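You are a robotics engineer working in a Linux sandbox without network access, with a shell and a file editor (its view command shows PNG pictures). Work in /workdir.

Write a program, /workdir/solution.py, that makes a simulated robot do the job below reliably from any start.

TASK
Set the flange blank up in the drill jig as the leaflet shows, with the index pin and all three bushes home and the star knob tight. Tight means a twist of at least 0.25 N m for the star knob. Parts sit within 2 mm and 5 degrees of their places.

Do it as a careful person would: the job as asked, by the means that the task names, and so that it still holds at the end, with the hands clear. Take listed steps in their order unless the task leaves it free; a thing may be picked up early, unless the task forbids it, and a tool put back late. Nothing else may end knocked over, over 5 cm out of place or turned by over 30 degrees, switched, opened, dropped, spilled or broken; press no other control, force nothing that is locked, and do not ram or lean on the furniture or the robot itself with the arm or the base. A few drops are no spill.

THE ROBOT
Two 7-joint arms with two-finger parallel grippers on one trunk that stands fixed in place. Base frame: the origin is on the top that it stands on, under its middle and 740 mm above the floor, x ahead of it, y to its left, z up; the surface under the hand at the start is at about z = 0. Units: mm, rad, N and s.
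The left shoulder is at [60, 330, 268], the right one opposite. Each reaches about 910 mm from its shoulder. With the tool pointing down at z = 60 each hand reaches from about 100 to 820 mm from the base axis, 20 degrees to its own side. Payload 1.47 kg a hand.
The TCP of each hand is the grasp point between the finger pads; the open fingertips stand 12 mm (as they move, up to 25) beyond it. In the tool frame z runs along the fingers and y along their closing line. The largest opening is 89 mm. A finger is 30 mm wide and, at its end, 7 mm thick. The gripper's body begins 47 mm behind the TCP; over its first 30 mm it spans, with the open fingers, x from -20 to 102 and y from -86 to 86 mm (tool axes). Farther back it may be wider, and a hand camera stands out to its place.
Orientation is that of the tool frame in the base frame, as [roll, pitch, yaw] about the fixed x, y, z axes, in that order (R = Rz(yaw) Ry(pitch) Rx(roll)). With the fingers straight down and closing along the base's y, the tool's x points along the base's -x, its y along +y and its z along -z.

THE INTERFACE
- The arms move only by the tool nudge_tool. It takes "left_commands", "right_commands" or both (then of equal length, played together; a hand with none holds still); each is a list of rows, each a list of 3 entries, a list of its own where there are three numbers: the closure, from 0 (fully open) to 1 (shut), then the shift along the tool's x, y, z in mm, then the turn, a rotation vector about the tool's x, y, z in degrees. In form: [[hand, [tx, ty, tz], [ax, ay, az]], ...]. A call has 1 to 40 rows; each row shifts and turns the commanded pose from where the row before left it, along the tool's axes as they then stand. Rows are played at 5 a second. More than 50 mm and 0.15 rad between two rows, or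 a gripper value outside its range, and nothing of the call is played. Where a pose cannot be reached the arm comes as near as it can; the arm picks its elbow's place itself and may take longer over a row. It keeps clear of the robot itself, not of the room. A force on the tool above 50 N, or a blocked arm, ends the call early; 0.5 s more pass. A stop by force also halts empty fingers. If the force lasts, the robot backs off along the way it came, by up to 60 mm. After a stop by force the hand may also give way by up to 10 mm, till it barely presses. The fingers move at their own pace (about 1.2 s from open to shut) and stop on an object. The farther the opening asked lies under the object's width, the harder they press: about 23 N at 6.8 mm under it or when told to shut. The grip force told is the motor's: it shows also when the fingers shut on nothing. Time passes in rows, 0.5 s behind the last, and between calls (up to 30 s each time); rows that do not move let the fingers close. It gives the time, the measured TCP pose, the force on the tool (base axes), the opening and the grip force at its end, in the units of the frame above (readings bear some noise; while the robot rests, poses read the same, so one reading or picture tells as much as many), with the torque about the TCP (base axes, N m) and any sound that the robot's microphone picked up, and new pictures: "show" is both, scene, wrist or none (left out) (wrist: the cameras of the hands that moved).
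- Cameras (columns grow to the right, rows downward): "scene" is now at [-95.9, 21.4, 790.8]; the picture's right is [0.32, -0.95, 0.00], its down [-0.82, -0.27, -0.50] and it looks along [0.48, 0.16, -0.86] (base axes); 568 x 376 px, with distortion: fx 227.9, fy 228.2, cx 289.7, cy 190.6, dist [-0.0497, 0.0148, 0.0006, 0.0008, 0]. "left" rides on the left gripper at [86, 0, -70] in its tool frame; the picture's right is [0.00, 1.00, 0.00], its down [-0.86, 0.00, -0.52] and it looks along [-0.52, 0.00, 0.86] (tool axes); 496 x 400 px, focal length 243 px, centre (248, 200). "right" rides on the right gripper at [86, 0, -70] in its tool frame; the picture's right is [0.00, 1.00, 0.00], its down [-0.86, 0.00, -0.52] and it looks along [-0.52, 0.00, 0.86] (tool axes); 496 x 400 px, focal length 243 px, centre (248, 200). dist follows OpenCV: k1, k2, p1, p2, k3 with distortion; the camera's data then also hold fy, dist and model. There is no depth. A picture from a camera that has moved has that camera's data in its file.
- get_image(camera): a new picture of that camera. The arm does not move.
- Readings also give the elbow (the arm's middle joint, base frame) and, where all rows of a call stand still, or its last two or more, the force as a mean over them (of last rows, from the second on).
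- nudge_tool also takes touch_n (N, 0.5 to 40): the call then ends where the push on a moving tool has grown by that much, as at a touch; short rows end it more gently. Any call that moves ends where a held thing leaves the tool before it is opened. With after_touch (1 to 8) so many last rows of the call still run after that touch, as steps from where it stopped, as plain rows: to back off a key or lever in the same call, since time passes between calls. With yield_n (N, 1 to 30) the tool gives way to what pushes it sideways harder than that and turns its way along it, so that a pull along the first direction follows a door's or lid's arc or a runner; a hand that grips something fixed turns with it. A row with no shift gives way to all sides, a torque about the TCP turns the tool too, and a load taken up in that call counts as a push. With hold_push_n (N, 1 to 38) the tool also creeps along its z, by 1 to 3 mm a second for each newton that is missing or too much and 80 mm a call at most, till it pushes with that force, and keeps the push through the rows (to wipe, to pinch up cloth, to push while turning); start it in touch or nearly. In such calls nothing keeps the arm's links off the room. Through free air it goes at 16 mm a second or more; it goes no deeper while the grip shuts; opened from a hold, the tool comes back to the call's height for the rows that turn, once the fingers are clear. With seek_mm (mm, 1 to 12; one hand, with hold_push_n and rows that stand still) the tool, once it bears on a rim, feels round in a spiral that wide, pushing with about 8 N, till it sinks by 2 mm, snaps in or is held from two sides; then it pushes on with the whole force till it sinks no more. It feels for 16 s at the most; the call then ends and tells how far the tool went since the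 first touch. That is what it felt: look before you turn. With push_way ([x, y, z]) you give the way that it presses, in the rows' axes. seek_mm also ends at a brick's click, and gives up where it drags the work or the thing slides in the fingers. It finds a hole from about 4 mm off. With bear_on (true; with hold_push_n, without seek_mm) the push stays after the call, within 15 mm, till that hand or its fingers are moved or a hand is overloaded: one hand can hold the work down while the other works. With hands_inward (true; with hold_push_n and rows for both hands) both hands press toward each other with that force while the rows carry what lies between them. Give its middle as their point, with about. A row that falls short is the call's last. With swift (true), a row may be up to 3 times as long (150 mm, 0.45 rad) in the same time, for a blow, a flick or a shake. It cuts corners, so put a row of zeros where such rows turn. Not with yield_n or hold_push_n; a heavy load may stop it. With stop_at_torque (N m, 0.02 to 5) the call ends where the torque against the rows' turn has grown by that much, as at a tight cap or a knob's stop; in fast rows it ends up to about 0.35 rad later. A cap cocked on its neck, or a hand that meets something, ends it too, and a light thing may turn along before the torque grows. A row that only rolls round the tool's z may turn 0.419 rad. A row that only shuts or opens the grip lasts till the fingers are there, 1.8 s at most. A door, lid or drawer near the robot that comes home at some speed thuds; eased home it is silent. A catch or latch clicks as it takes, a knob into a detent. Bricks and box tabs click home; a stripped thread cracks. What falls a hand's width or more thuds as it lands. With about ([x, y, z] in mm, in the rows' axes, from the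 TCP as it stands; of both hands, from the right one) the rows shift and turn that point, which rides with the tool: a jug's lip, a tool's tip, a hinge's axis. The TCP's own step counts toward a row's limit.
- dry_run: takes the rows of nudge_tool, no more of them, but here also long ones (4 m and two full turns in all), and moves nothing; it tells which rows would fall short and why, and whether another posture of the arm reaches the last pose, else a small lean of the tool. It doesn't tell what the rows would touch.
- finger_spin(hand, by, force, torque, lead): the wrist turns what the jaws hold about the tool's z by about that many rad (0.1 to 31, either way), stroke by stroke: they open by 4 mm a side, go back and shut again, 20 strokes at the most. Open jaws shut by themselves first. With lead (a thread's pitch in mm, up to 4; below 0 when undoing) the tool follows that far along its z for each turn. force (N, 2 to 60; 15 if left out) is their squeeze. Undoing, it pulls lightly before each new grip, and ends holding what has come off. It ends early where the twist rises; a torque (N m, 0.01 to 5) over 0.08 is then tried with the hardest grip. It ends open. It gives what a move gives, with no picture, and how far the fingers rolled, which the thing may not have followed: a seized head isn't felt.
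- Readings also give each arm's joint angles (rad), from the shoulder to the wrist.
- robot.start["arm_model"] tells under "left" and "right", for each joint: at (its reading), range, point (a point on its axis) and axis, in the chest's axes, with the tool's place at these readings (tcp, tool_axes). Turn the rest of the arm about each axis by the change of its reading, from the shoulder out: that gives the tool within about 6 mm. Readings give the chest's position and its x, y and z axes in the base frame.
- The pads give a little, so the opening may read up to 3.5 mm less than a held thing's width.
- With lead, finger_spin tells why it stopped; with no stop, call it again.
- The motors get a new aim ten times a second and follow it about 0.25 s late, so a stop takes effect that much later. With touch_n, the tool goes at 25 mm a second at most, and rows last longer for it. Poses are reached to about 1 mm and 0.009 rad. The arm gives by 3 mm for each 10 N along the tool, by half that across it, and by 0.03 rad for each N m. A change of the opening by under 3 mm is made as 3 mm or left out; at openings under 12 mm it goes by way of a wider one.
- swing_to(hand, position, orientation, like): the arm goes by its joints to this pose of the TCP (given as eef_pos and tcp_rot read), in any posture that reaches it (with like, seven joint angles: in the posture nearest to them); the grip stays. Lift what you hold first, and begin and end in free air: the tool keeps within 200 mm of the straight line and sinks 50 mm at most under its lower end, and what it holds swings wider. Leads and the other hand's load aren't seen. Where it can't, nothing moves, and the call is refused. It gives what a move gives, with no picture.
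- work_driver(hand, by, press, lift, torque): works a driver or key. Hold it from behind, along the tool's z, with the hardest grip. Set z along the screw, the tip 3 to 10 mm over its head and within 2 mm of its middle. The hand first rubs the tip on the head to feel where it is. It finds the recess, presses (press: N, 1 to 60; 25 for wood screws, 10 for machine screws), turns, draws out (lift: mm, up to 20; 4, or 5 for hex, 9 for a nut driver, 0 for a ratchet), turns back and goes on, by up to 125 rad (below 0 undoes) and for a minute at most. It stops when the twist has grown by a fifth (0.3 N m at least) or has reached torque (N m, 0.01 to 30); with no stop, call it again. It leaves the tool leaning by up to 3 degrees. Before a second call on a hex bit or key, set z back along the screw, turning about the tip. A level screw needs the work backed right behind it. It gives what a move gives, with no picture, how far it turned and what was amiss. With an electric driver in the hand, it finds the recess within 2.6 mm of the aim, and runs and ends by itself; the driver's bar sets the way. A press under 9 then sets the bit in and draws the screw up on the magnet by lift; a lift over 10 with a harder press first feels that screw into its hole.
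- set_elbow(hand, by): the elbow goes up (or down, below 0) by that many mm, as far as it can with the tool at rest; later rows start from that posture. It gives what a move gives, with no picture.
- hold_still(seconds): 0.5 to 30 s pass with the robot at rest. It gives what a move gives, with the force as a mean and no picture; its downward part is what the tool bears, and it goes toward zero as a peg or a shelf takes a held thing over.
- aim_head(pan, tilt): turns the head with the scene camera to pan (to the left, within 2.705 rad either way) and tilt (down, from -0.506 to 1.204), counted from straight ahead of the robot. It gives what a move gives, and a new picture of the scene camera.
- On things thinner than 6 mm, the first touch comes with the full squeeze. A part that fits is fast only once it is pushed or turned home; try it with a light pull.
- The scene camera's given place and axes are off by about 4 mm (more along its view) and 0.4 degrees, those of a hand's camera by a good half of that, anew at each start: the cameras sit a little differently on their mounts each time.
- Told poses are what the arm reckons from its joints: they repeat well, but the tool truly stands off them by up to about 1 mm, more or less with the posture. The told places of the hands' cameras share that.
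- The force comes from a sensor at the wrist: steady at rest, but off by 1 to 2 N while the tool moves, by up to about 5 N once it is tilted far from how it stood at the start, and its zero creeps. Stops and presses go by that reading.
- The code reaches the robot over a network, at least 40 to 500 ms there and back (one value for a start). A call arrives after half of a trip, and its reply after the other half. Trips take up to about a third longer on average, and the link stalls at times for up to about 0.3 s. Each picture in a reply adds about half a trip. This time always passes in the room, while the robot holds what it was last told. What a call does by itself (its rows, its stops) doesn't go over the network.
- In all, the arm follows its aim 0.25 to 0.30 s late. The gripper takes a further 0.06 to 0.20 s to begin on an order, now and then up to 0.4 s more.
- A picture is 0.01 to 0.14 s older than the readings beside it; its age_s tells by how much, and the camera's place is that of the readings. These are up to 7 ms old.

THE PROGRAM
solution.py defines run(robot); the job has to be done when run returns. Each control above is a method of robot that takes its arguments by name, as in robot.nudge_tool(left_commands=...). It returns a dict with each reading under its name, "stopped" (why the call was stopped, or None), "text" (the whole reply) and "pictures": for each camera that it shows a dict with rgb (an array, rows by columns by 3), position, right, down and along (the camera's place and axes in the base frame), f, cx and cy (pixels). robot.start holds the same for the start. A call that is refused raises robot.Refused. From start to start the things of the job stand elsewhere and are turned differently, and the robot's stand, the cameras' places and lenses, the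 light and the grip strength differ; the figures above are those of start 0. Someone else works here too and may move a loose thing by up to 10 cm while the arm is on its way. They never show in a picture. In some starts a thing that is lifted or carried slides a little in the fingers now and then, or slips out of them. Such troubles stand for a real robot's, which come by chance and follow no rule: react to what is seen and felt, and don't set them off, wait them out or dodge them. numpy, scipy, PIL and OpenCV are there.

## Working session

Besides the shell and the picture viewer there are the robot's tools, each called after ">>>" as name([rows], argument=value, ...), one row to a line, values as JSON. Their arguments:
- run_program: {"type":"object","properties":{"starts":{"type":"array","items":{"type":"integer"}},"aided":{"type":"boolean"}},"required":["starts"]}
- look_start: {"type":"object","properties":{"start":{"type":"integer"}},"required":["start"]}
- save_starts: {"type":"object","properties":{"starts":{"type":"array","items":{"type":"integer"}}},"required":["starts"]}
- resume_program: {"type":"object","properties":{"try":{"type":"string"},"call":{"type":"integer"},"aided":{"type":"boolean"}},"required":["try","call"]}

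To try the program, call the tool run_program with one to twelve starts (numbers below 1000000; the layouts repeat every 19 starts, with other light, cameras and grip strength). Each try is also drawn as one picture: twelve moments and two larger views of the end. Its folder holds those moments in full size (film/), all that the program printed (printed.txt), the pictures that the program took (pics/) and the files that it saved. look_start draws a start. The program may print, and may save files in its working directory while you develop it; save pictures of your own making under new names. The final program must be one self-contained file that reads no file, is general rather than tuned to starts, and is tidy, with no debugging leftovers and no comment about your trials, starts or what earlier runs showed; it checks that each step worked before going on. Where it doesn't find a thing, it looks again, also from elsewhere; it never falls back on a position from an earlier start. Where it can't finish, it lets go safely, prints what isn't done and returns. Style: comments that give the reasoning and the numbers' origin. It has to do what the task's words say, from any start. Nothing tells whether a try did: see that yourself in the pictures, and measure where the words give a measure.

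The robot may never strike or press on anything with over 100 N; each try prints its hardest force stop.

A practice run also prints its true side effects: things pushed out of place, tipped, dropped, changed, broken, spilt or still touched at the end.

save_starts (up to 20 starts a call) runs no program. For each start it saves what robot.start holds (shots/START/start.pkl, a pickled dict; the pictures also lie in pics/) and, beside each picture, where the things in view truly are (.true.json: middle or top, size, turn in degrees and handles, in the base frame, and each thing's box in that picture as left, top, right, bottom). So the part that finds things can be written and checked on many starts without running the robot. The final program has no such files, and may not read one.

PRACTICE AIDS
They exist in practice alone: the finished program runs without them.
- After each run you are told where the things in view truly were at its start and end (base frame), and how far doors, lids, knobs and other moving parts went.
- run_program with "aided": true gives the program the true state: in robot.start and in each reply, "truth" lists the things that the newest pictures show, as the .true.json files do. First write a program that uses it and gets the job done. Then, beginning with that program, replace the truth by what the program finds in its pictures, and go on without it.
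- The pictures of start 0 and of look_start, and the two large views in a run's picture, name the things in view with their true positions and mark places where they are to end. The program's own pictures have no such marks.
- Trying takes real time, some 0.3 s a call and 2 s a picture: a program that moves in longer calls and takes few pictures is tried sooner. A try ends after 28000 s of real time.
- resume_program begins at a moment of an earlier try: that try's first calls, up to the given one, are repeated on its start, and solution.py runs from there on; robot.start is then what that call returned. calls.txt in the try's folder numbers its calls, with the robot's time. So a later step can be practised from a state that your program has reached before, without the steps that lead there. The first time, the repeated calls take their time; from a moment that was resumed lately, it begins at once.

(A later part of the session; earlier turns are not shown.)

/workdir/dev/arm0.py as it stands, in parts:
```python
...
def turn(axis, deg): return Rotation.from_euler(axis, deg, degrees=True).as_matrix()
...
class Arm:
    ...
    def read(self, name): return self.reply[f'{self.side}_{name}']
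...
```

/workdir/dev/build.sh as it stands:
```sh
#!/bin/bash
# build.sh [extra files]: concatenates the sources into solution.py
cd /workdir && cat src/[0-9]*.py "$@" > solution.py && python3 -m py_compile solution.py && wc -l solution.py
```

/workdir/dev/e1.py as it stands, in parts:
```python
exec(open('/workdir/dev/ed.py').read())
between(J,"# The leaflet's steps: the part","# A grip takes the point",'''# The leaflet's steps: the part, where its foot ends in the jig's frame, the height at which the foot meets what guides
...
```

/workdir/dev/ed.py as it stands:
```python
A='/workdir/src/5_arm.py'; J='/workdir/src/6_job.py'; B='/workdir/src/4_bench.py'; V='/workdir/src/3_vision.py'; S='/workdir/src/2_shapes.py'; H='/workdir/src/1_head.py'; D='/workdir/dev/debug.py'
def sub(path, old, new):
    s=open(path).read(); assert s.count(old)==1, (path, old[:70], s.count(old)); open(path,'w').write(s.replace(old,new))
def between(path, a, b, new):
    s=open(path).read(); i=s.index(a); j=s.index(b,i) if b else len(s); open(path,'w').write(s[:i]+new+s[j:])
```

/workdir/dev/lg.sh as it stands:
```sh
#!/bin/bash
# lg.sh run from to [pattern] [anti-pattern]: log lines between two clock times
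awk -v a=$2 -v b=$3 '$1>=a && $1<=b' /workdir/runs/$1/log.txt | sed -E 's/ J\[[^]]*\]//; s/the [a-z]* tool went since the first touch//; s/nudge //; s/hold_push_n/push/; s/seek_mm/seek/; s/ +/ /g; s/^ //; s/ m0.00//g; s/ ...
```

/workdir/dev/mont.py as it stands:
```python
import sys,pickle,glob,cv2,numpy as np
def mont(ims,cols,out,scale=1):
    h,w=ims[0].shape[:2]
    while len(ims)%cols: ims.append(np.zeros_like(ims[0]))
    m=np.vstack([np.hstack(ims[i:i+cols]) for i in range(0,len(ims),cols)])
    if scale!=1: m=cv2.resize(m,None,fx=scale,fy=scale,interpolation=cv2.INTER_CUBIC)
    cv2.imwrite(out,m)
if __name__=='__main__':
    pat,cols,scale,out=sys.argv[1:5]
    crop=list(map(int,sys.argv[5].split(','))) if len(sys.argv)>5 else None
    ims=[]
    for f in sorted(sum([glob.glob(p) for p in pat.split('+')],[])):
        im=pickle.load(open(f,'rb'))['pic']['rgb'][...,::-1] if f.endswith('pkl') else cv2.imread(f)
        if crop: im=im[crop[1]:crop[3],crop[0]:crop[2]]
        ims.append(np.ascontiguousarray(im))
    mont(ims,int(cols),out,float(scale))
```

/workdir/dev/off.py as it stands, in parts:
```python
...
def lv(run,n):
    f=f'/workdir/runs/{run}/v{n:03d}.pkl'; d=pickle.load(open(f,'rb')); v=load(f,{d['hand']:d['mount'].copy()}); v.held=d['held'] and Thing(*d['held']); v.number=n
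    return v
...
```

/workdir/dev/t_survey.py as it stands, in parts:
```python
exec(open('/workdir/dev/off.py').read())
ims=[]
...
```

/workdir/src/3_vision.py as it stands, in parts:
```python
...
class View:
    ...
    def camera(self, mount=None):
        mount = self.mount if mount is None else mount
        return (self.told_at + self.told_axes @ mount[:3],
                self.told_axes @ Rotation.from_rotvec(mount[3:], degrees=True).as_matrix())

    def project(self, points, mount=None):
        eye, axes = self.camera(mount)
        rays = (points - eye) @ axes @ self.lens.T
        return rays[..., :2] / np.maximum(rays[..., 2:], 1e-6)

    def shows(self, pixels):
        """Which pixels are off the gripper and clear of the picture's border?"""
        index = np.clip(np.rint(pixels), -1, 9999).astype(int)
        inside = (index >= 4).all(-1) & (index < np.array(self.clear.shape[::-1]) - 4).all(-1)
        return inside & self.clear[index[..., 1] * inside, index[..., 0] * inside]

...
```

>>> run_program(starts=[236,237,238,239,240,241,242,243,244,245,246,247])

```text
start 236: the program ran to its end; ended at 570 s after 225 calls; force stops 0; side effects: none; picture: runs/040_start236/film.png
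truly, at the start (base frame, mm): flange blank middle [437.0, 318.0, 15.0], turned 34.0 degrees; jig plate middle [261.0, 502.0, 13.0], turned 178.0 degrees; drill bush middle [418.0, 142.0, 12.0], turned -143.0 degrees; drill bush middle [195.0, -107.0, 12.0], turned -167.0 degrees; drill bush middle [187.0, 204.0, 12.0], turned 60.0 degrees; index pin middle [498.0, 162.0, 22.0], turned -46.0 degrees; clamp washer middle [332.0, -159.0, 5.0], turned 99.0 degrees; star knob middle [288.0, -76.0, 14.0], turned 153.0 degrees; bush block middle [410.0, -70.0, 11.0], turned -90.0 degrees; flange jig leaflet middle [629.0, 200.0, 133.0], turned -90.0 degrees; chip brush middle [638.0, 675.0, 6.0], turned -72.0 degrees
truly, at the end (base frame, mm): flange blank middle [340.0, 200.0, 41.0], turned 4.0 degrees; jig plate middle [340.0, 184.0, 49.0], turned -90.0 degrees; drill bush middle [373.0, 181.0, 48.0], turned -132.0 degrees; drill bush middle [340.0, 239.0, 48.0], turned 133.0 degrees; drill bush middle [306.0, 181.0, 48.0], turned 104.0 degrees; index pin middle [340.0, 126.0, 44.0], turned -156.0 degrees; clamp washer middle [340.0, 201.0, 66.0], turned 129.0 degrees; star knob middle [340.0, 200.0, 85.0], turned 23.0 degrees
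The jig is set up and the star knob is tight.
clock 569.7

start 237: the program ran to its end; ended at 506 s after 208 calls; force stops 0; side effects: none; picture: runs/040_start237/film.png
truly, at the start (base frame, mm): flange blank middle [118.0, 189.0, 15.0], turned 175.0 degrees; jig plate middle [378.0, 471.0, 13.0], turned -43.0 degrees; drill bush middle [271.0, 21.0, 12.0], turned 178.0 degrees; drill bush middle [111.0, 97.0, 12.0], turned 20.0 degrees; drill bush middle [525.0, -173.0, 12.0], turned 110.0 degrees; index pin middle [296.0, -189.0, 22.0], turned 157.0 degrees; clamp washer middle [395.0, 67.0, 5.0], turned 50.0 degrees; star knob middle [253.0, -37.0, 14.0], turned 142.0 degrees; flange jig leaflet middle [569.0, 126.0, 133.0], turned -90.0 degrees; bush block middle [360.0, -120.0, 11.0], turned -90.0 degrees; chip brush middle [588.0, 625.0, 6.0], turned -72.0 degrees
truly, at the end (base frame, mm): jig plate middle [290.0, 134.0, 49.0], turned -90.0 degrees; drill bush middle [324.0, 131.0, 48.0], turned -122.0 degrees; drill bush middle [256.0, 131.0, 48.0], turned -85.0 degrees; drill bush middle [290.0, 189.0, 48.0], turned -141.0 degrees; index pin middle [290.0, 76.0, 44.0], turned -174.0 degrees; clamp washer middle [290.0, 150.0, 66.0], turned 57.0 degrees; star knob middle [290.0, 150.0, 85.0], turned -19.0 degrees; chip brush middle [588.0, 625.0, 6.0], turned -72.0 degrees
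The jig is set up and the star knob is tight.
clock 505.5

start 238: the program ran to its end; ended at 548 s after 215 calls; force stops 0; side effects: none; picture: runs/040_start238/film.png
truly, at the start (base frame, mm): flange blank middle [131.0, 95.0, 15.0], turned -140.0 degrees; jig plate middle [229.0, 407.0, 13.0], turned 120.0 degrees; drill bush middle [379.0, 57.0, 12.0], turned -128.0 degrees; drill bush middle [266.0, -205.0, 12.0], turned -52.0 degrees; drill bush middle [292.0, -61.0, 12.0], turned -47.0 degrees; index pin middle [285.0, -162.0, 22.0], turned 60.0 degrees; clamp washer middle [368.0, 234.0, 5.0], turned 152.0 degrees; star knob middle [90.0, -204.0, 14.0], turned 147.0 degrees; bush block middle [360.0, -170.0, 11.0], turned -90.0 degrees; flange jig leaflet middle [581.0, 41.0, 133.0], turned -89.0 degrees; chip brush middle [588.0, 575.0, 6.0], turned -72.0 degrees
truly, at the end (base frame, mm): jig plate middle [290.0, 83.0, 49.0], turned -90.0 degrees; drill bush middle [289.0, 139.0, 48.0], turned -38.0 degrees; drill bush middle [256.0, 80.0, 48.0], turned -6.0 degrees; drill bush middle [324.0, 81.0, 48.0], turned -46.0 degrees; index pin middle [290.0, 26.0, 44.0], turned 112.0 degrees; clamp washer middle [290.0, 100.0, 66.0], turned 122.0 degrees; star knob middle [290.0, 100.0, 85.0], turned -95.0 degrees; chip brush middle [588.0, 575.0, 6.0], turned -72.0 degrees
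The jig is set up and the star knob is tight.
clock 547.5

start 239: the program ran to its end; ended at 536 s after 230 calls; force stops 0; side effects: none; picture: runs/040_start239/film.png
truly, at the start (base frame, mm): flange blank middle [274.0, 479.0, 15.0], turned -41.0 degrees; jig plate middle [433.0, 437.0, 13.0], turned -90.0 degrees; drill bush middle [494.0, -90.0, 12.0], turned -36.0 degrees; drill bush middle [482.0, 108.0, 12.0], turned 27.0 degrees; index pin middle [270.0, 1.0, 31.0], turned 145.0 degrees; clamp washer middle [267.0, 10.0, 5.0], turned -71.0 degrees; star knob middle [247.0, 281.0, 14.0], turned -111.0 degrees; bush block middle [410.0, -70.0, 11.0], turned -90.0 degrees; flange jig leaflet middle [622.0, 210.0, 133.0], turned -91.0 degrees
truly, at the end (base frame, mm): jig plate middle [340.0, 183.0, 49.0], turned -90.0 degrees; drill bush middle [340.0, 239.0, 48.0], turned 69.0 degrees; drill bush middle [374.0, 180.0, 48.0], turned 178.0 degrees; drill bush middle [306.0, 180.0, 48.0], turned -61.0 degrees; index pin middle [340.0, 126.0, 44.0], turned 165.0 degrees; clamp washer middle [341.0, 200.0, 66.0], turned -41.0 degrees; star knob middle [340.0, 200.0, 85.0], turned 173.0 degrees
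Setback: the flange blank does not stand as it did.
The jig is set up and the star knob is tight.
clock 536.0

start 240: the program ran to its end; ended at 486 s after 199 calls; force stops 0; side effects: none; picture: runs/040_start240/film.png
truly, at the start (base frame, mm): flange blank middle [298.0, 191.0, 15.0], turned 10.0 degrees; jig plate middle [456.0, 239.0, 13.0], turned 90.0 degrees; drill bush middle [311.0, -136.0, 12.0], turned 9.0 degrees; drill bush middle [479.0, -408.0, 12.0], turned 73.0 degrees; drill bush middle [373.0, -193.0, 12.0], turned 151.0 degrees; index pin middle [325.0, -237.0, 22.0], turned -147.0 degrees; clamp washer middle [290.0, -27.0, 5.0], turned -37.0 degrees; star knob middle [484.0, -42.0, 14.0], turned -162.0 degrees; bush block middle [460.0, -220.0, 11.0], turned -90.0 degrees; flange jig leaflet middle [679.0, 50.0, 133.0], turned -90.0 degrees
truly, at the end (base frame, mm): flange blank middle [390.0, 50.0, 41.0], turned -6.0 degrees; jig plate middle [390.0, 34.0, 49.0], turned -90.0 degrees; drill bush middle [424.0, 30.0, 48.0], turned -96.0 degrees; drill bush middle [390.0, 89.0, 48.0], turned -136.0 degrees; drill bush middle [356.0, 30.0, 48.0], turned -74.0 degrees; index pin middle [390.0, -24.0, 44.0], turned -131.0 degrees; clamp washer middle [390.0, 51.0, 66.0], turned -37.0 degrees; star knob middle [390.0, 50.0, 85.0], turned -170.0 degrees
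The jig is set up and the star knob is tight.
clock 485.5

start 241: the program ran to its end; ended at 586 s after 239 calls; force stops 0; side effects: none; picture: runs/040_start241/film.png
truly, at the start (base frame, mm): flange blank middle [256.0, 339.0, 15.0], turned 97.0 degrees; jig plate middle [457.0, 280.0, 13.0], turned 117.0 degrees; drill bush middle [549.0, 129.0, 12.0], turned -56.0 degrees; drill bush middle [254.0, 71.0, 12.0], turned -101.0 degrees; drill bush middle [350.0, -231.0, 12.0], turned 155.0 degrees; index pin middle [174.0, -35.0, 22.0], turned 19.0 degrees; clamp washer middle [197.0, -336.0, 5.0], turned 108.0 degrees; star knob middle [633.0, -273.0, 14.0], turned 22.0 degrees; flange jig leaflet middle [682.0, 25.0, 133.0], turned -91.0 degrees; bush block middle [460.0, -220.0, 11.0], turned -90.0 degrees
truly, at the end (base frame, mm): flange blank middle [390.0, 50.0, 41.0], turned 51.0 degrees; jig plate middle [390.0, 33.0, 49.0], turned -90.0 degrees; drill bush middle [390.0, 89.0, 48.0], turned -158.0 degrees; drill bush middle [356.0, 30.0, 48.0], turned -11.0 degrees; drill bush middle [423.0, 30.0, 48.0], turned 141.0 degrees; index pin middle [390.0, -24.0, 44.0], turned 33.0 degrees; clamp washer middle [390.0, 51.0, 67.0], turned 143.0 degrees; star knob middle [390.0, 50.0, 85.0], turned -164.0 degrees
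Setback: the jig plate does not stand as it did.
The jig is set up and the star knob is tight.
clock 585.8

start 242: the program ran to its end; ended at 686 s after 313 calls; force stops 0; side effects: none; picture: runs/040_start242/film.png
truly, at the start (base frame, mm): flange blank middle [191.0, 328.0, 15.0], turned -95.0 degrees; jig plate middle [440.0, 420.0, 13.0], turned -117.0 degrees; drill bush middle [654.0, -295.0, 12.0], turned -53.0 degrees; drill bush middle [331.0, 144.0, 12.0], turned -101.0 degrees; drill bush middle [179.0, -65.0, 12.0], turned -84.0 degrees; index pin middle [588.0, -378.0, 22.0], turned -120.0 degrees; clamp washer middle [343.0, -233.0, 5.0], turned 92.0 degrees; star knob middle [484.0, 45.0, 14.0], turned -12.0 degrees; bush block middle [460.0, -220.0, 11.0], turned -90.0 degrees; flange jig leaflet middle [664.0, 42.0, 133.0], turned -91.0 degrees
truly, at the end (base frame, mm): flange blank middle [390.0, 50.0, 41.0], turned -143.0 degrees; jig plate middle [390.0, 33.0, 49.0], turned -90.0 degrees; drill bush middle [390.0, 89.0, 48.0], turned 67.0 degrees; drill bush middle [356.0, 30.0, 48.0], turned -85.0 degrees; drill bush middle [423.0, 30.0, 48.0], turned 36.0 degrees; index pin middle [390.0, -24.0, 44.0], turned -78.0 degrees; clamp washer middle [391.0, 50.0, 66.0], turned 123.0 degrees; star knob middle [390.0, 50.0, 85.0], turned -52.0 degrees
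Setback: the drill bush slipped out of the fingers.
Setback: the drill bush slipped out of the fingers.
The jig is set up and the star knob is tight.
clock 686.3

start 243: the program ran to its end; ended at 526 s after 230 calls; force stops 0; side effects: none; picture: runs/040_start243/film.png
truly, at the start (base frame, mm): flange blank middle [262.0, 220.0, 15.0], turned 22.0 degrees; jig plate middle [452.0, 268.0, 13.0], turned -50.0 degrees; drill bush middle [238.0, -99.0, 12.0], turned 74.0 degrees; drill bush middle [244.0, 44.0, 12.0], turned -62.0 degrees; drill bush middle [385.0, -92.0, 12.0], turned -30.0 degrees; index pin middle [475.0, -29.0, 22.0], turned 71.0 degrees; clamp washer middle [201.0, -202.0, 5.0], turned -19.0 degrees; star knob middle [264.0, -11.0, 14.0], turned -160.0 degrees; flange jig leaflet middle [660.0, 81.0, 133.0], turned -91.0 degrees; bush block middle [460.0, -220.0, 11.0], turned -90.0 degrees
truly, at the end (base frame, mm): flange blank middle [390.0, 50.0, 41.0], turned -19.0 degrees; jig plate middle [390.0, 33.0, 49.0], turned -90.0 degrees; drill bush middle [423.0, 30.0, 48.0], turned -45.0 degrees; drill bush middle [356.0, 30.0, 48.0], turned 24.0 degrees; drill bush middle [390.0, 89.0, 48.0], turned 147.0 degrees; index pin middle [390.0, -24.0, 44.0], turned 66.0 degrees; clamp washer middle [390.0, 50.0, 67.0], turned -28.0 degrees; star knob middle [390.0, 50.0, 85.0], turned -107.0 degrees
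Setback: the flange blank does not stand as it did.
The jig is set up and the star knob is tight.
clock 525.5

start 244: the program ran to its end; ended at 585 s after 242 calls; force stops 0; side effects: none; picture: runs/040_start244/film.png
truly, at the start (base frame, mm): flange blank middle [269.0, 149.0, 15.0], turned -18.0 degrees; jig plate middle [325.0, 365.0, 13.0], turned 128.0 degrees; drill bush middle [170.0, -93.0, 12.0], turned 76.0 degrees; drill bush middle [256.0, -52.0, 12.0], turned 92.0 degrees; drill bush middle [343.0, -99.0, 12.0], turned 123.0 degrees; index pin middle [207.0, -140.0, 22.0], turned 78.0 degrees; clamp washer middle [242.0, 40.0, 5.0], turned 108.0 degrees; star knob middle [469.0, -408.0, 14.0], turned -97.0 degrees; bush block middle [460.0, -220.0, 11.0], turned -90.0 degrees; flange jig leaflet middle [629.0, -73.0, 133.0], turned -97.0 degrees
truly, at the end (base frame, mm): flange blank middle [390.0, 50.0, 41.0], turned -18.0 degrees; jig plate middle [390.0, 34.0, 49.0], turned -90.0 degrees; drill bush middle [356.0, 31.0, 48.0], turned -163.0 degrees; drill bush middle [390.0, 89.0, 48.0], turned -147.0 degrees; index pin middle [390.0, -24.0, 44.0], turned 126.0 degrees; clamp washer middle [390.0, 51.0, 67.0], turned 96.0 degrees; star knob middle [390.0, 50.0, 85.0], turned 74.0 degrees
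Setback: the jig plate slipped out of the fingers.
Setback: the jig plate slipped out of the fingers.
The jig is set up and the star knob is tight.
clock 584.7

start 245: the program ran to its end; ended at 597 s after 256 calls; force stops 0; side effects: none; picture: runs/040_start245/film.png
truly, at the start (base frame, mm): flange blank middle [542.0, 573.0, 15.0], turned 64.0 degrees; jig plate middle [353.0, 391.0, 13.0], turned 100.0 degrees; drill bush middle [517.0, 150.0, 12.0], turned -91.0 degrees; drill bush middle [284.0, -116.0, 12.0], turned -174.0 degrees; drill bush middle [560.0, -267.0, 12.0], turned -53.0 degrees; index pin middle [348.0, 30.0, 22.0], turned -42.0 degrees; clamp washer middle [218.0, 32.0, 5.0], turned 18.0 degrees; star knob middle [564.0, -164.0, 14.0], turned -92.0 degrees; bush block middle [460.0, -70.0, 11.0], turned -90.0 degrees; flange jig leaflet middle [653.0, 253.0, 133.0], turned -82.0 degrees
truly, at the end (base frame, mm): jig plate middle [390.0, 183.0, 49.0], turned -90.0 degrees; drill bush middle [356.0, 180.0, 48.0], turned 154.0 degrees; drill bush middle [424.0, 180.0, 48.0], turned 82.0 degrees; drill bush middle [390.0, 239.0, 48.0], turned 112.0 degrees; index pin middle [390.0, 126.0, 44.0], turned -26.0 degrees; clamp washer middle [390.0, 200.0, 66.0], turned 64.0 degrees; star knob middle [390.0, 200.0, 85.0], turned -104.0 degrees
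Setback: the drill bush is not where it was.
The jig is set up and the star knob is tight.
clock 596.7

start 246: the program ran to its end; ended at 639 s after 288 calls; force stops 0; side effects: none; picture: runs/040_start246/film.png
truly, at the start (base frame, mm): flange blank middle [211.0, 195.0, 15.0], turned 148.0 degrees; jig plate middle [364.0, 441.0, 13.0], turned 97.0 degrees; drill bush middle [518.0, -151.0, 12.0], turned 26.0 degrees; drill bush middle [321.0, -36.0, 12.0], turned 168.0 degrees; drill bush middle [478.0, 10.0, 12.0], turned -134.0 degrees; index pin middle [210.0, -5.0, 22.0], turned -1.0 degrees; clamp washer middle [440.0, 153.0, 5.0], turned 118.0 degrees; star knob middle [200.0, -258.0, 14.0], turned -47.0 degrees; bush block middle [410.0, -170.0, 11.0], turned -90.0 degrees; flange jig leaflet middle [628.0, 103.0, 133.0], turned -92.0 degrees
truly, at the end (base frame, mm): jig plate middle [340.0, 84.0, 49.0], turned -90.0 degrees; drill bush middle [374.0, 80.0, 48.0], turned 115.0 degrees; drill bush middle [307.0, 81.0, 48.0], turned 112.0 degrees; drill bush middle [340.0, 139.0, 48.0], turned -58.0 degrees; index pin middle [340.0, 26.0, 44.0], turned 15.0 degrees; clamp washer middle [341.0, 100.0, 67.0], turned 114.0 degrees; star knob middle [340.0, 100.0, 85.0], turned 22.0 degrees
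Setback: the jig plate does not stand as it did.
Setback: the jig plate slipped out of the fingers.
Setback: the clamp washer slipped out of the fingers.
The jig is set up and the star knob is tight.
clock 639.4

start 247: the program ran to its end; ended at 559 s after 216 calls; force stops 0; side effects: none; picture: runs/040_start247/film.png
truly, at the start (base frame, mm): flange blank middle [253.0, 158.0, 15.0], turned -47.0 degrees; jig plate middle [443.0, 390.0, 13.0], turned -25.0 degrees; drill bush middle [584.0, -144.0, 12.0], turned 88.0 degrees; drill bush middle [495.0, -13.0, 10.0], turned 91.0 degrees; index pin middle [498.0, 77.0, 22.0], turned 100.0 degrees; clamp washer middle [480.0, 189.0, 5.0], turned 124.0 degrees; star knob middle [250.0, -93.0, 14.0], turned 124.0 degrees; bush block middle [441.0, -77.0, 11.0], turned -88.0 degrees; flange jig leaflet middle [668.0, 189.0, 133.0], turned -87.0 degrees
truly, at the end (base frame, mm): jig plate middle [390.0, 133.0, 49.0], turned -90.0 degrees; drill bush middle [389.0, 189.0, 48.0], turned -167.0 degrees; drill bush middle [356.0, 130.0, 48.0], turned 80.0 degrees; drill bush middle [423.0, 130.0, 48.0], turned 111.0 degrees; index pin middle [390.0, 76.0, 44.0], turned 84.0 degrees; clamp washer middle [390.0, 149.0, 67.0], turned 108.0 degrees; star knob middle [390.0, 150.0, 85.0], turned -125.0 degrees
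The jig is set up and the star knob is tight.
clock 558.9
```

```bash
cd /workdir && grep -l CRASH runs/040*/log.txt; W=110 dev/lg.sh 040_start244 500 600 'vote' | tail -8; cat > dev/t_leaf.py <<'EOF'
exec(open('/workdir/dev/off.py').read())
import re,os
LEAF={0:(668,189,-87),1:(627,102,-91),2:(653,-16,-94),3:(670,52,-92),4:(576,130,-89),5:(593,130,-98),6:(669,-17,-87),7:(611,113,-89),8:(629,200,-90),9:(569,126,-90),10:(581,41,-89),11:(622,210,-91),12:(679,50,-90),13:(682,25,-91),14:(664,42,-91),15:(660,81,-91),16:(629,-73,-97),17:(653,253,-82),18:(628,103,-92)}
runs={int(r.split('start')[1])%19:os.path.basename(r) for r in sorted(glob.glob('/workdir/runs/037*')+glob.glob('/workdir/runs/040*'))}
tiles=[]
for k in range(19):
    x,y,a=LEAF[k]; R=turn('z',a+90); W,H=380,256
    u,v=np.meshgrid(np.linspace(210,-210,W),np.linspace(1,0,H))
    P=np.stack([-96.5+96.5*v,u,265*v],-1)@R.T+[x,y,0]
    best=np.zeros((H,W)); out=np.zeros((H,W,3),np.uint8); n=R@np.array([-265,0,96.5]); n/=np.linalg.norm(n)
    for f in sorted(glob.glob(f'/workdir/runs/{runs[k]}/v*.pkl')):
        w=lv(runs[k],int(f[-7:-4])); px=w.project(P); eye=w.camera()[0]; d=eye-P; dist=np.linalg.norm(d,axis=-1)
        q=np.clip(d@n/dist,0,1)/dist**2*w.shows(px)*((P-eye)@w.camera()[1][:,2]>20)
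        im=cv2.remap(np.clip(w.rgb[...,::-1]*130,0,255).astype(np.uint8),px[...,0].astype(np.float32),px[...,1].astype(np.float32),cv2.INTER_CUBIC)
        m=q>best*1.15; out[m]=im[m]; best[m]=q[m]
    cv2.putText(out,str(k),(4,16),0,.55,(0,0,255),2); tiles.append(out)
tiles.append(tiles[0]*0)
cv2.imwrite('/tmp/leaf.png',np.vstack([np.hstack(tiles[i:i+4]) for i in range(0,20,4)]))
EOF
python3 dev/t_leaf.py
```

```text
569.4 = vote 1 <knob [390.0 50.1 73.6] y-47.0 m0.58>off[-0.2 -0.1 2.6] 
569.4 = vote 0 <pin [390.7 -23.5 24.5] y-89.8 m1.00>off[0.3 0.3 2.5] 
569.4 = vote 0 <bush [389.9 89.2 36.1] y-89.8 m0.58>off[-0.0 -0.0 -0.9] 
569.4 = vote 1 <bush [423.9 30.8 36.8] y-89.8 m1.00>off[-0.1 -0.1 -0.2] 
569.4 = vote 1 <bush [356.5 30.7 36.6] y-89.8 m1.00>off[0.1 0.0 -0.4] 
573.1 = vote 1 <pin [390.1 -24.0 23.5] y-89.8 m1.00>off[-0.3 -0.1 1.5] 
573.1 = vote 0 <bush [390.0 89.1 37.0] y-89.8>off[0.0 0.0 0.0] 
577.6 = vote 1 <bush [390.5 89.2 36.6] y-89.8 m1.00>off[0.0 -0.2 -0.4] 
```

View /tmp/leaf.png

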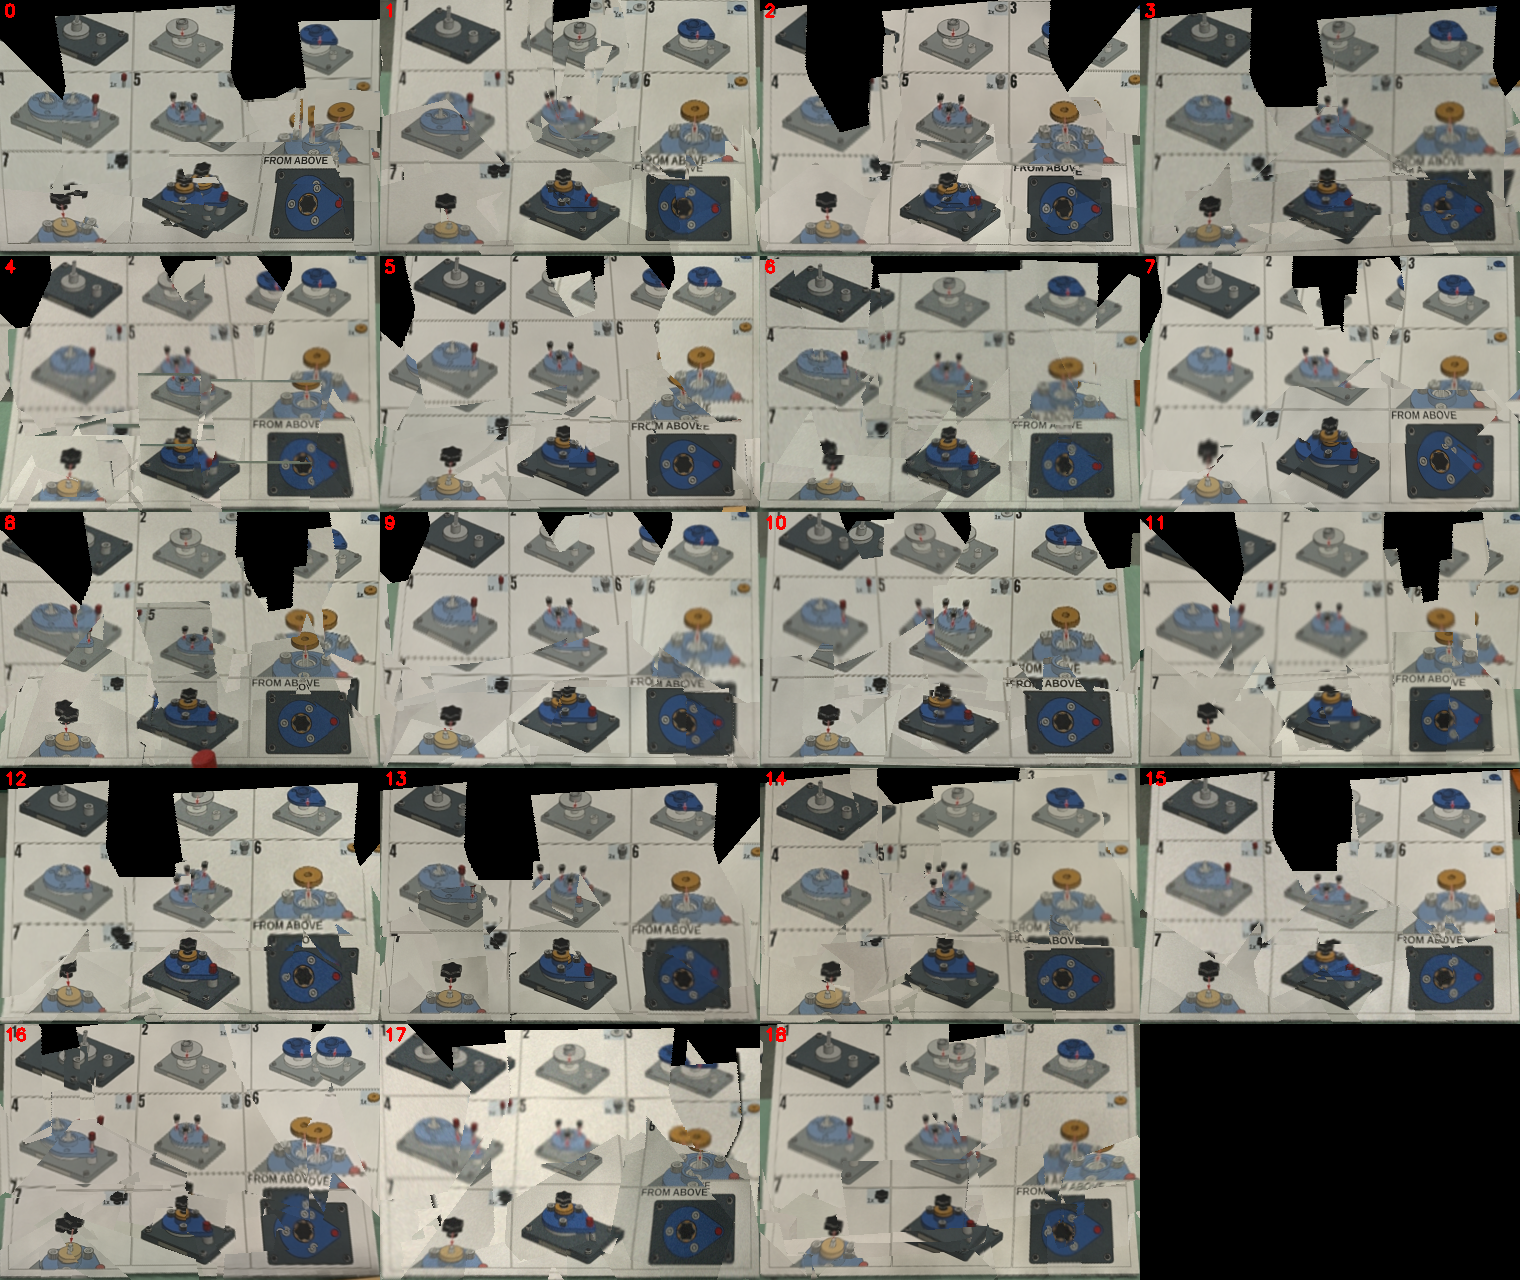

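```bash
cd /workdir && cp -r src dev/src_bak6 && dev/build.sh && awk 'length>120' solution.py; grep -nE "open\(|pickle|truth|imwrite|start[0-9 ]+[0-9]|debug|TODO|trial[s ]|earlier|\.save" solution.py; python3 -m pyflakes solution.py 2>&1 | head; grep -n "print(" solution.py; md5sum solution.py; sed -n '/    def examine/,/    def calibrate/p' solution.py; sed -n '/    def insert/,/    def start_thread/p' solution.py
```

```text
1601 solution.py
1431:            self.reopen([PLATE])
1433:            self.reopen([WASHER])
1499:            self.reopen(list(votes))
1501:    def reopen(self, steps):
python3.13: No module named pyflakes
669:def footprint(thing, margin=0.0):
710:            self.clutter[footprint(thing, 12) > 0] = 0
725:        taken = sum(footprint(thing) for thing in known) + np.zeros_like(spots) > 0
1515:            print(f'Setback: {slip} right above its seat.')     # so it may well have dropped into it
1561:            print(f'Setback: {setback}.')
1600:        print(f'Not done: the {step.name} is not fitted.')
1601:    print('The jig is set up and the star knob is tight.' if job.tight else 'Not done: the star knob is not tight.')
1266e5e0045943419f673a76d7381e98  solution.py
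    def examine(self, name, point):
        """Looks for a part in any attitude near a point."""
        reach = 130     # takes in all of the jig; further out, the pictures do not show a part well enough
        known = [thing for thing in self.assembly() + self.loose if apart(thing.at, point) < 220]
        views = []
        arms = sorted(self.arms, key=lambda arm: (not arm.mount.any(), arm.effort(point)))
        # Beside the leaflet, the mast or an arm's foot the hands have little room, and may have to look from higher up.
        for (height, enough), arm in itertools.product(((CARRY, 3), (LEAFLET[2] + 45, 2)), arms):
            if len(views) < enough:
                self.make_room(arm)
                views += self.views_round(arm, point, height)
        for view in views:
            view.allow_for(known, name)
            view.mark_paper(self.bench.barred, AREA)
        # On the jig it may be as high as the top of the stud. Elsewhere it can rest on nothing higher than 30 mm.
        highest = 95 if apart(point, self.jig.at) < 200 else 40
        part = find_askew(name, point, views, reach, highest) if len(views) > 1 else None
        if not part or part.match < 0.3:
            return None
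        if apart(part.middle, point) > reach or AREA.read(self.bench.barred, part.middle):
            return None
        self.bench.forget([part])
        self.loose.append(part)
        return part

    def calibrate(self, arm):
    def insert(self, arm, step):
        """Lowers the held part into its seat."""
        self.jig.at = arm.jig_at
        yaw = self.fitting_yaw(arm, self.seat(step))
        self.travel(arm, arm.fitting(self.seat(step), yaw).raised(CARRY))
        view = arm.look()
        arm.check_grip(view)
        held = [arm.held.carried(view.tool_at, view.tool_axes)]
        plate = PLATE not in self.todo and self.locate_jig(arm, [view], held)       # a held blank or plate hides it
        # The plate may have been knocked round since it went on, and the washer off; now they can still be put right.
        if step is PIN and self.vote(view, PLATE, held) < 1:
            self.reopen([PLATE])
        if step is KNOB and self.vote(view, WASHER, held) < 0:
            self.reopen([WASHER])
        seat = self.seat(step)
        if plate:       # it may lie turned a little, till the pin draws it round
            seat.at = self.jig.at + plate.axes @ step.place
        pose, depth = arm.fitting(seat, yaw), step.entry - step.place[2]
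        arm.go(pose.raised(CARRY), pose.shifted((depth + 5) * UP), step=25)
        # The mouths are chamfered, and draw the part in if the hand gives way to them. The fits are loose, so a light
        # push will do, and it creeps at some 16 mm a second. A part that stays on the rim is felt into its hole.
        seconds = 1.2 + depth / 14
        arm.push(8, seconds, yield_n=2)
        if arm.at[2] > pose.at[2] + max(depth - 2.5, 2):
            arm.push(8, 0.6, seek_mm=4)
        if step is PIN and arm.at[2] > pose.at[2] + 8:      # it stands on the post, and takes the plate round with it
            over_post = arm.fitting(self.seat(PIN), yaw)
            arm.push(3, 0.6, [over_post._replace(at=at_height(over_post.at, arm.at[2]))])
        if arm.at[2] > pose.at[2] + 2:
            arm.push(14, seconds, yield_n=2)
        # More than half way in, a part binds only because the fingers hold it askew, and drops home as they open.
        if arm.at[2] > pose.at[2] + max(depth / 2, 3.5):
            raise Setback(f'the {step.name} does not go in')

    def start_thread(self, arm):
```

```bash
cd /workdir && python3 - <<'EOF'
exec(open('/workdir/dev/ed.py').read())
sub(J, "# On the jig it may be as high as the top of the stud. Elsewhere it can rest on nothing higher than 30 mm.", "# It may lie as high as on top of the stud (82), or away from the jig as on another loose part (30).")
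EOF
dev/build.sh && awk 'length>120' solution.py; md5sum solution.py
```

```text
1601 solution.py
038961755570f7bcd0f339e3bc561cd5  solution.py
```

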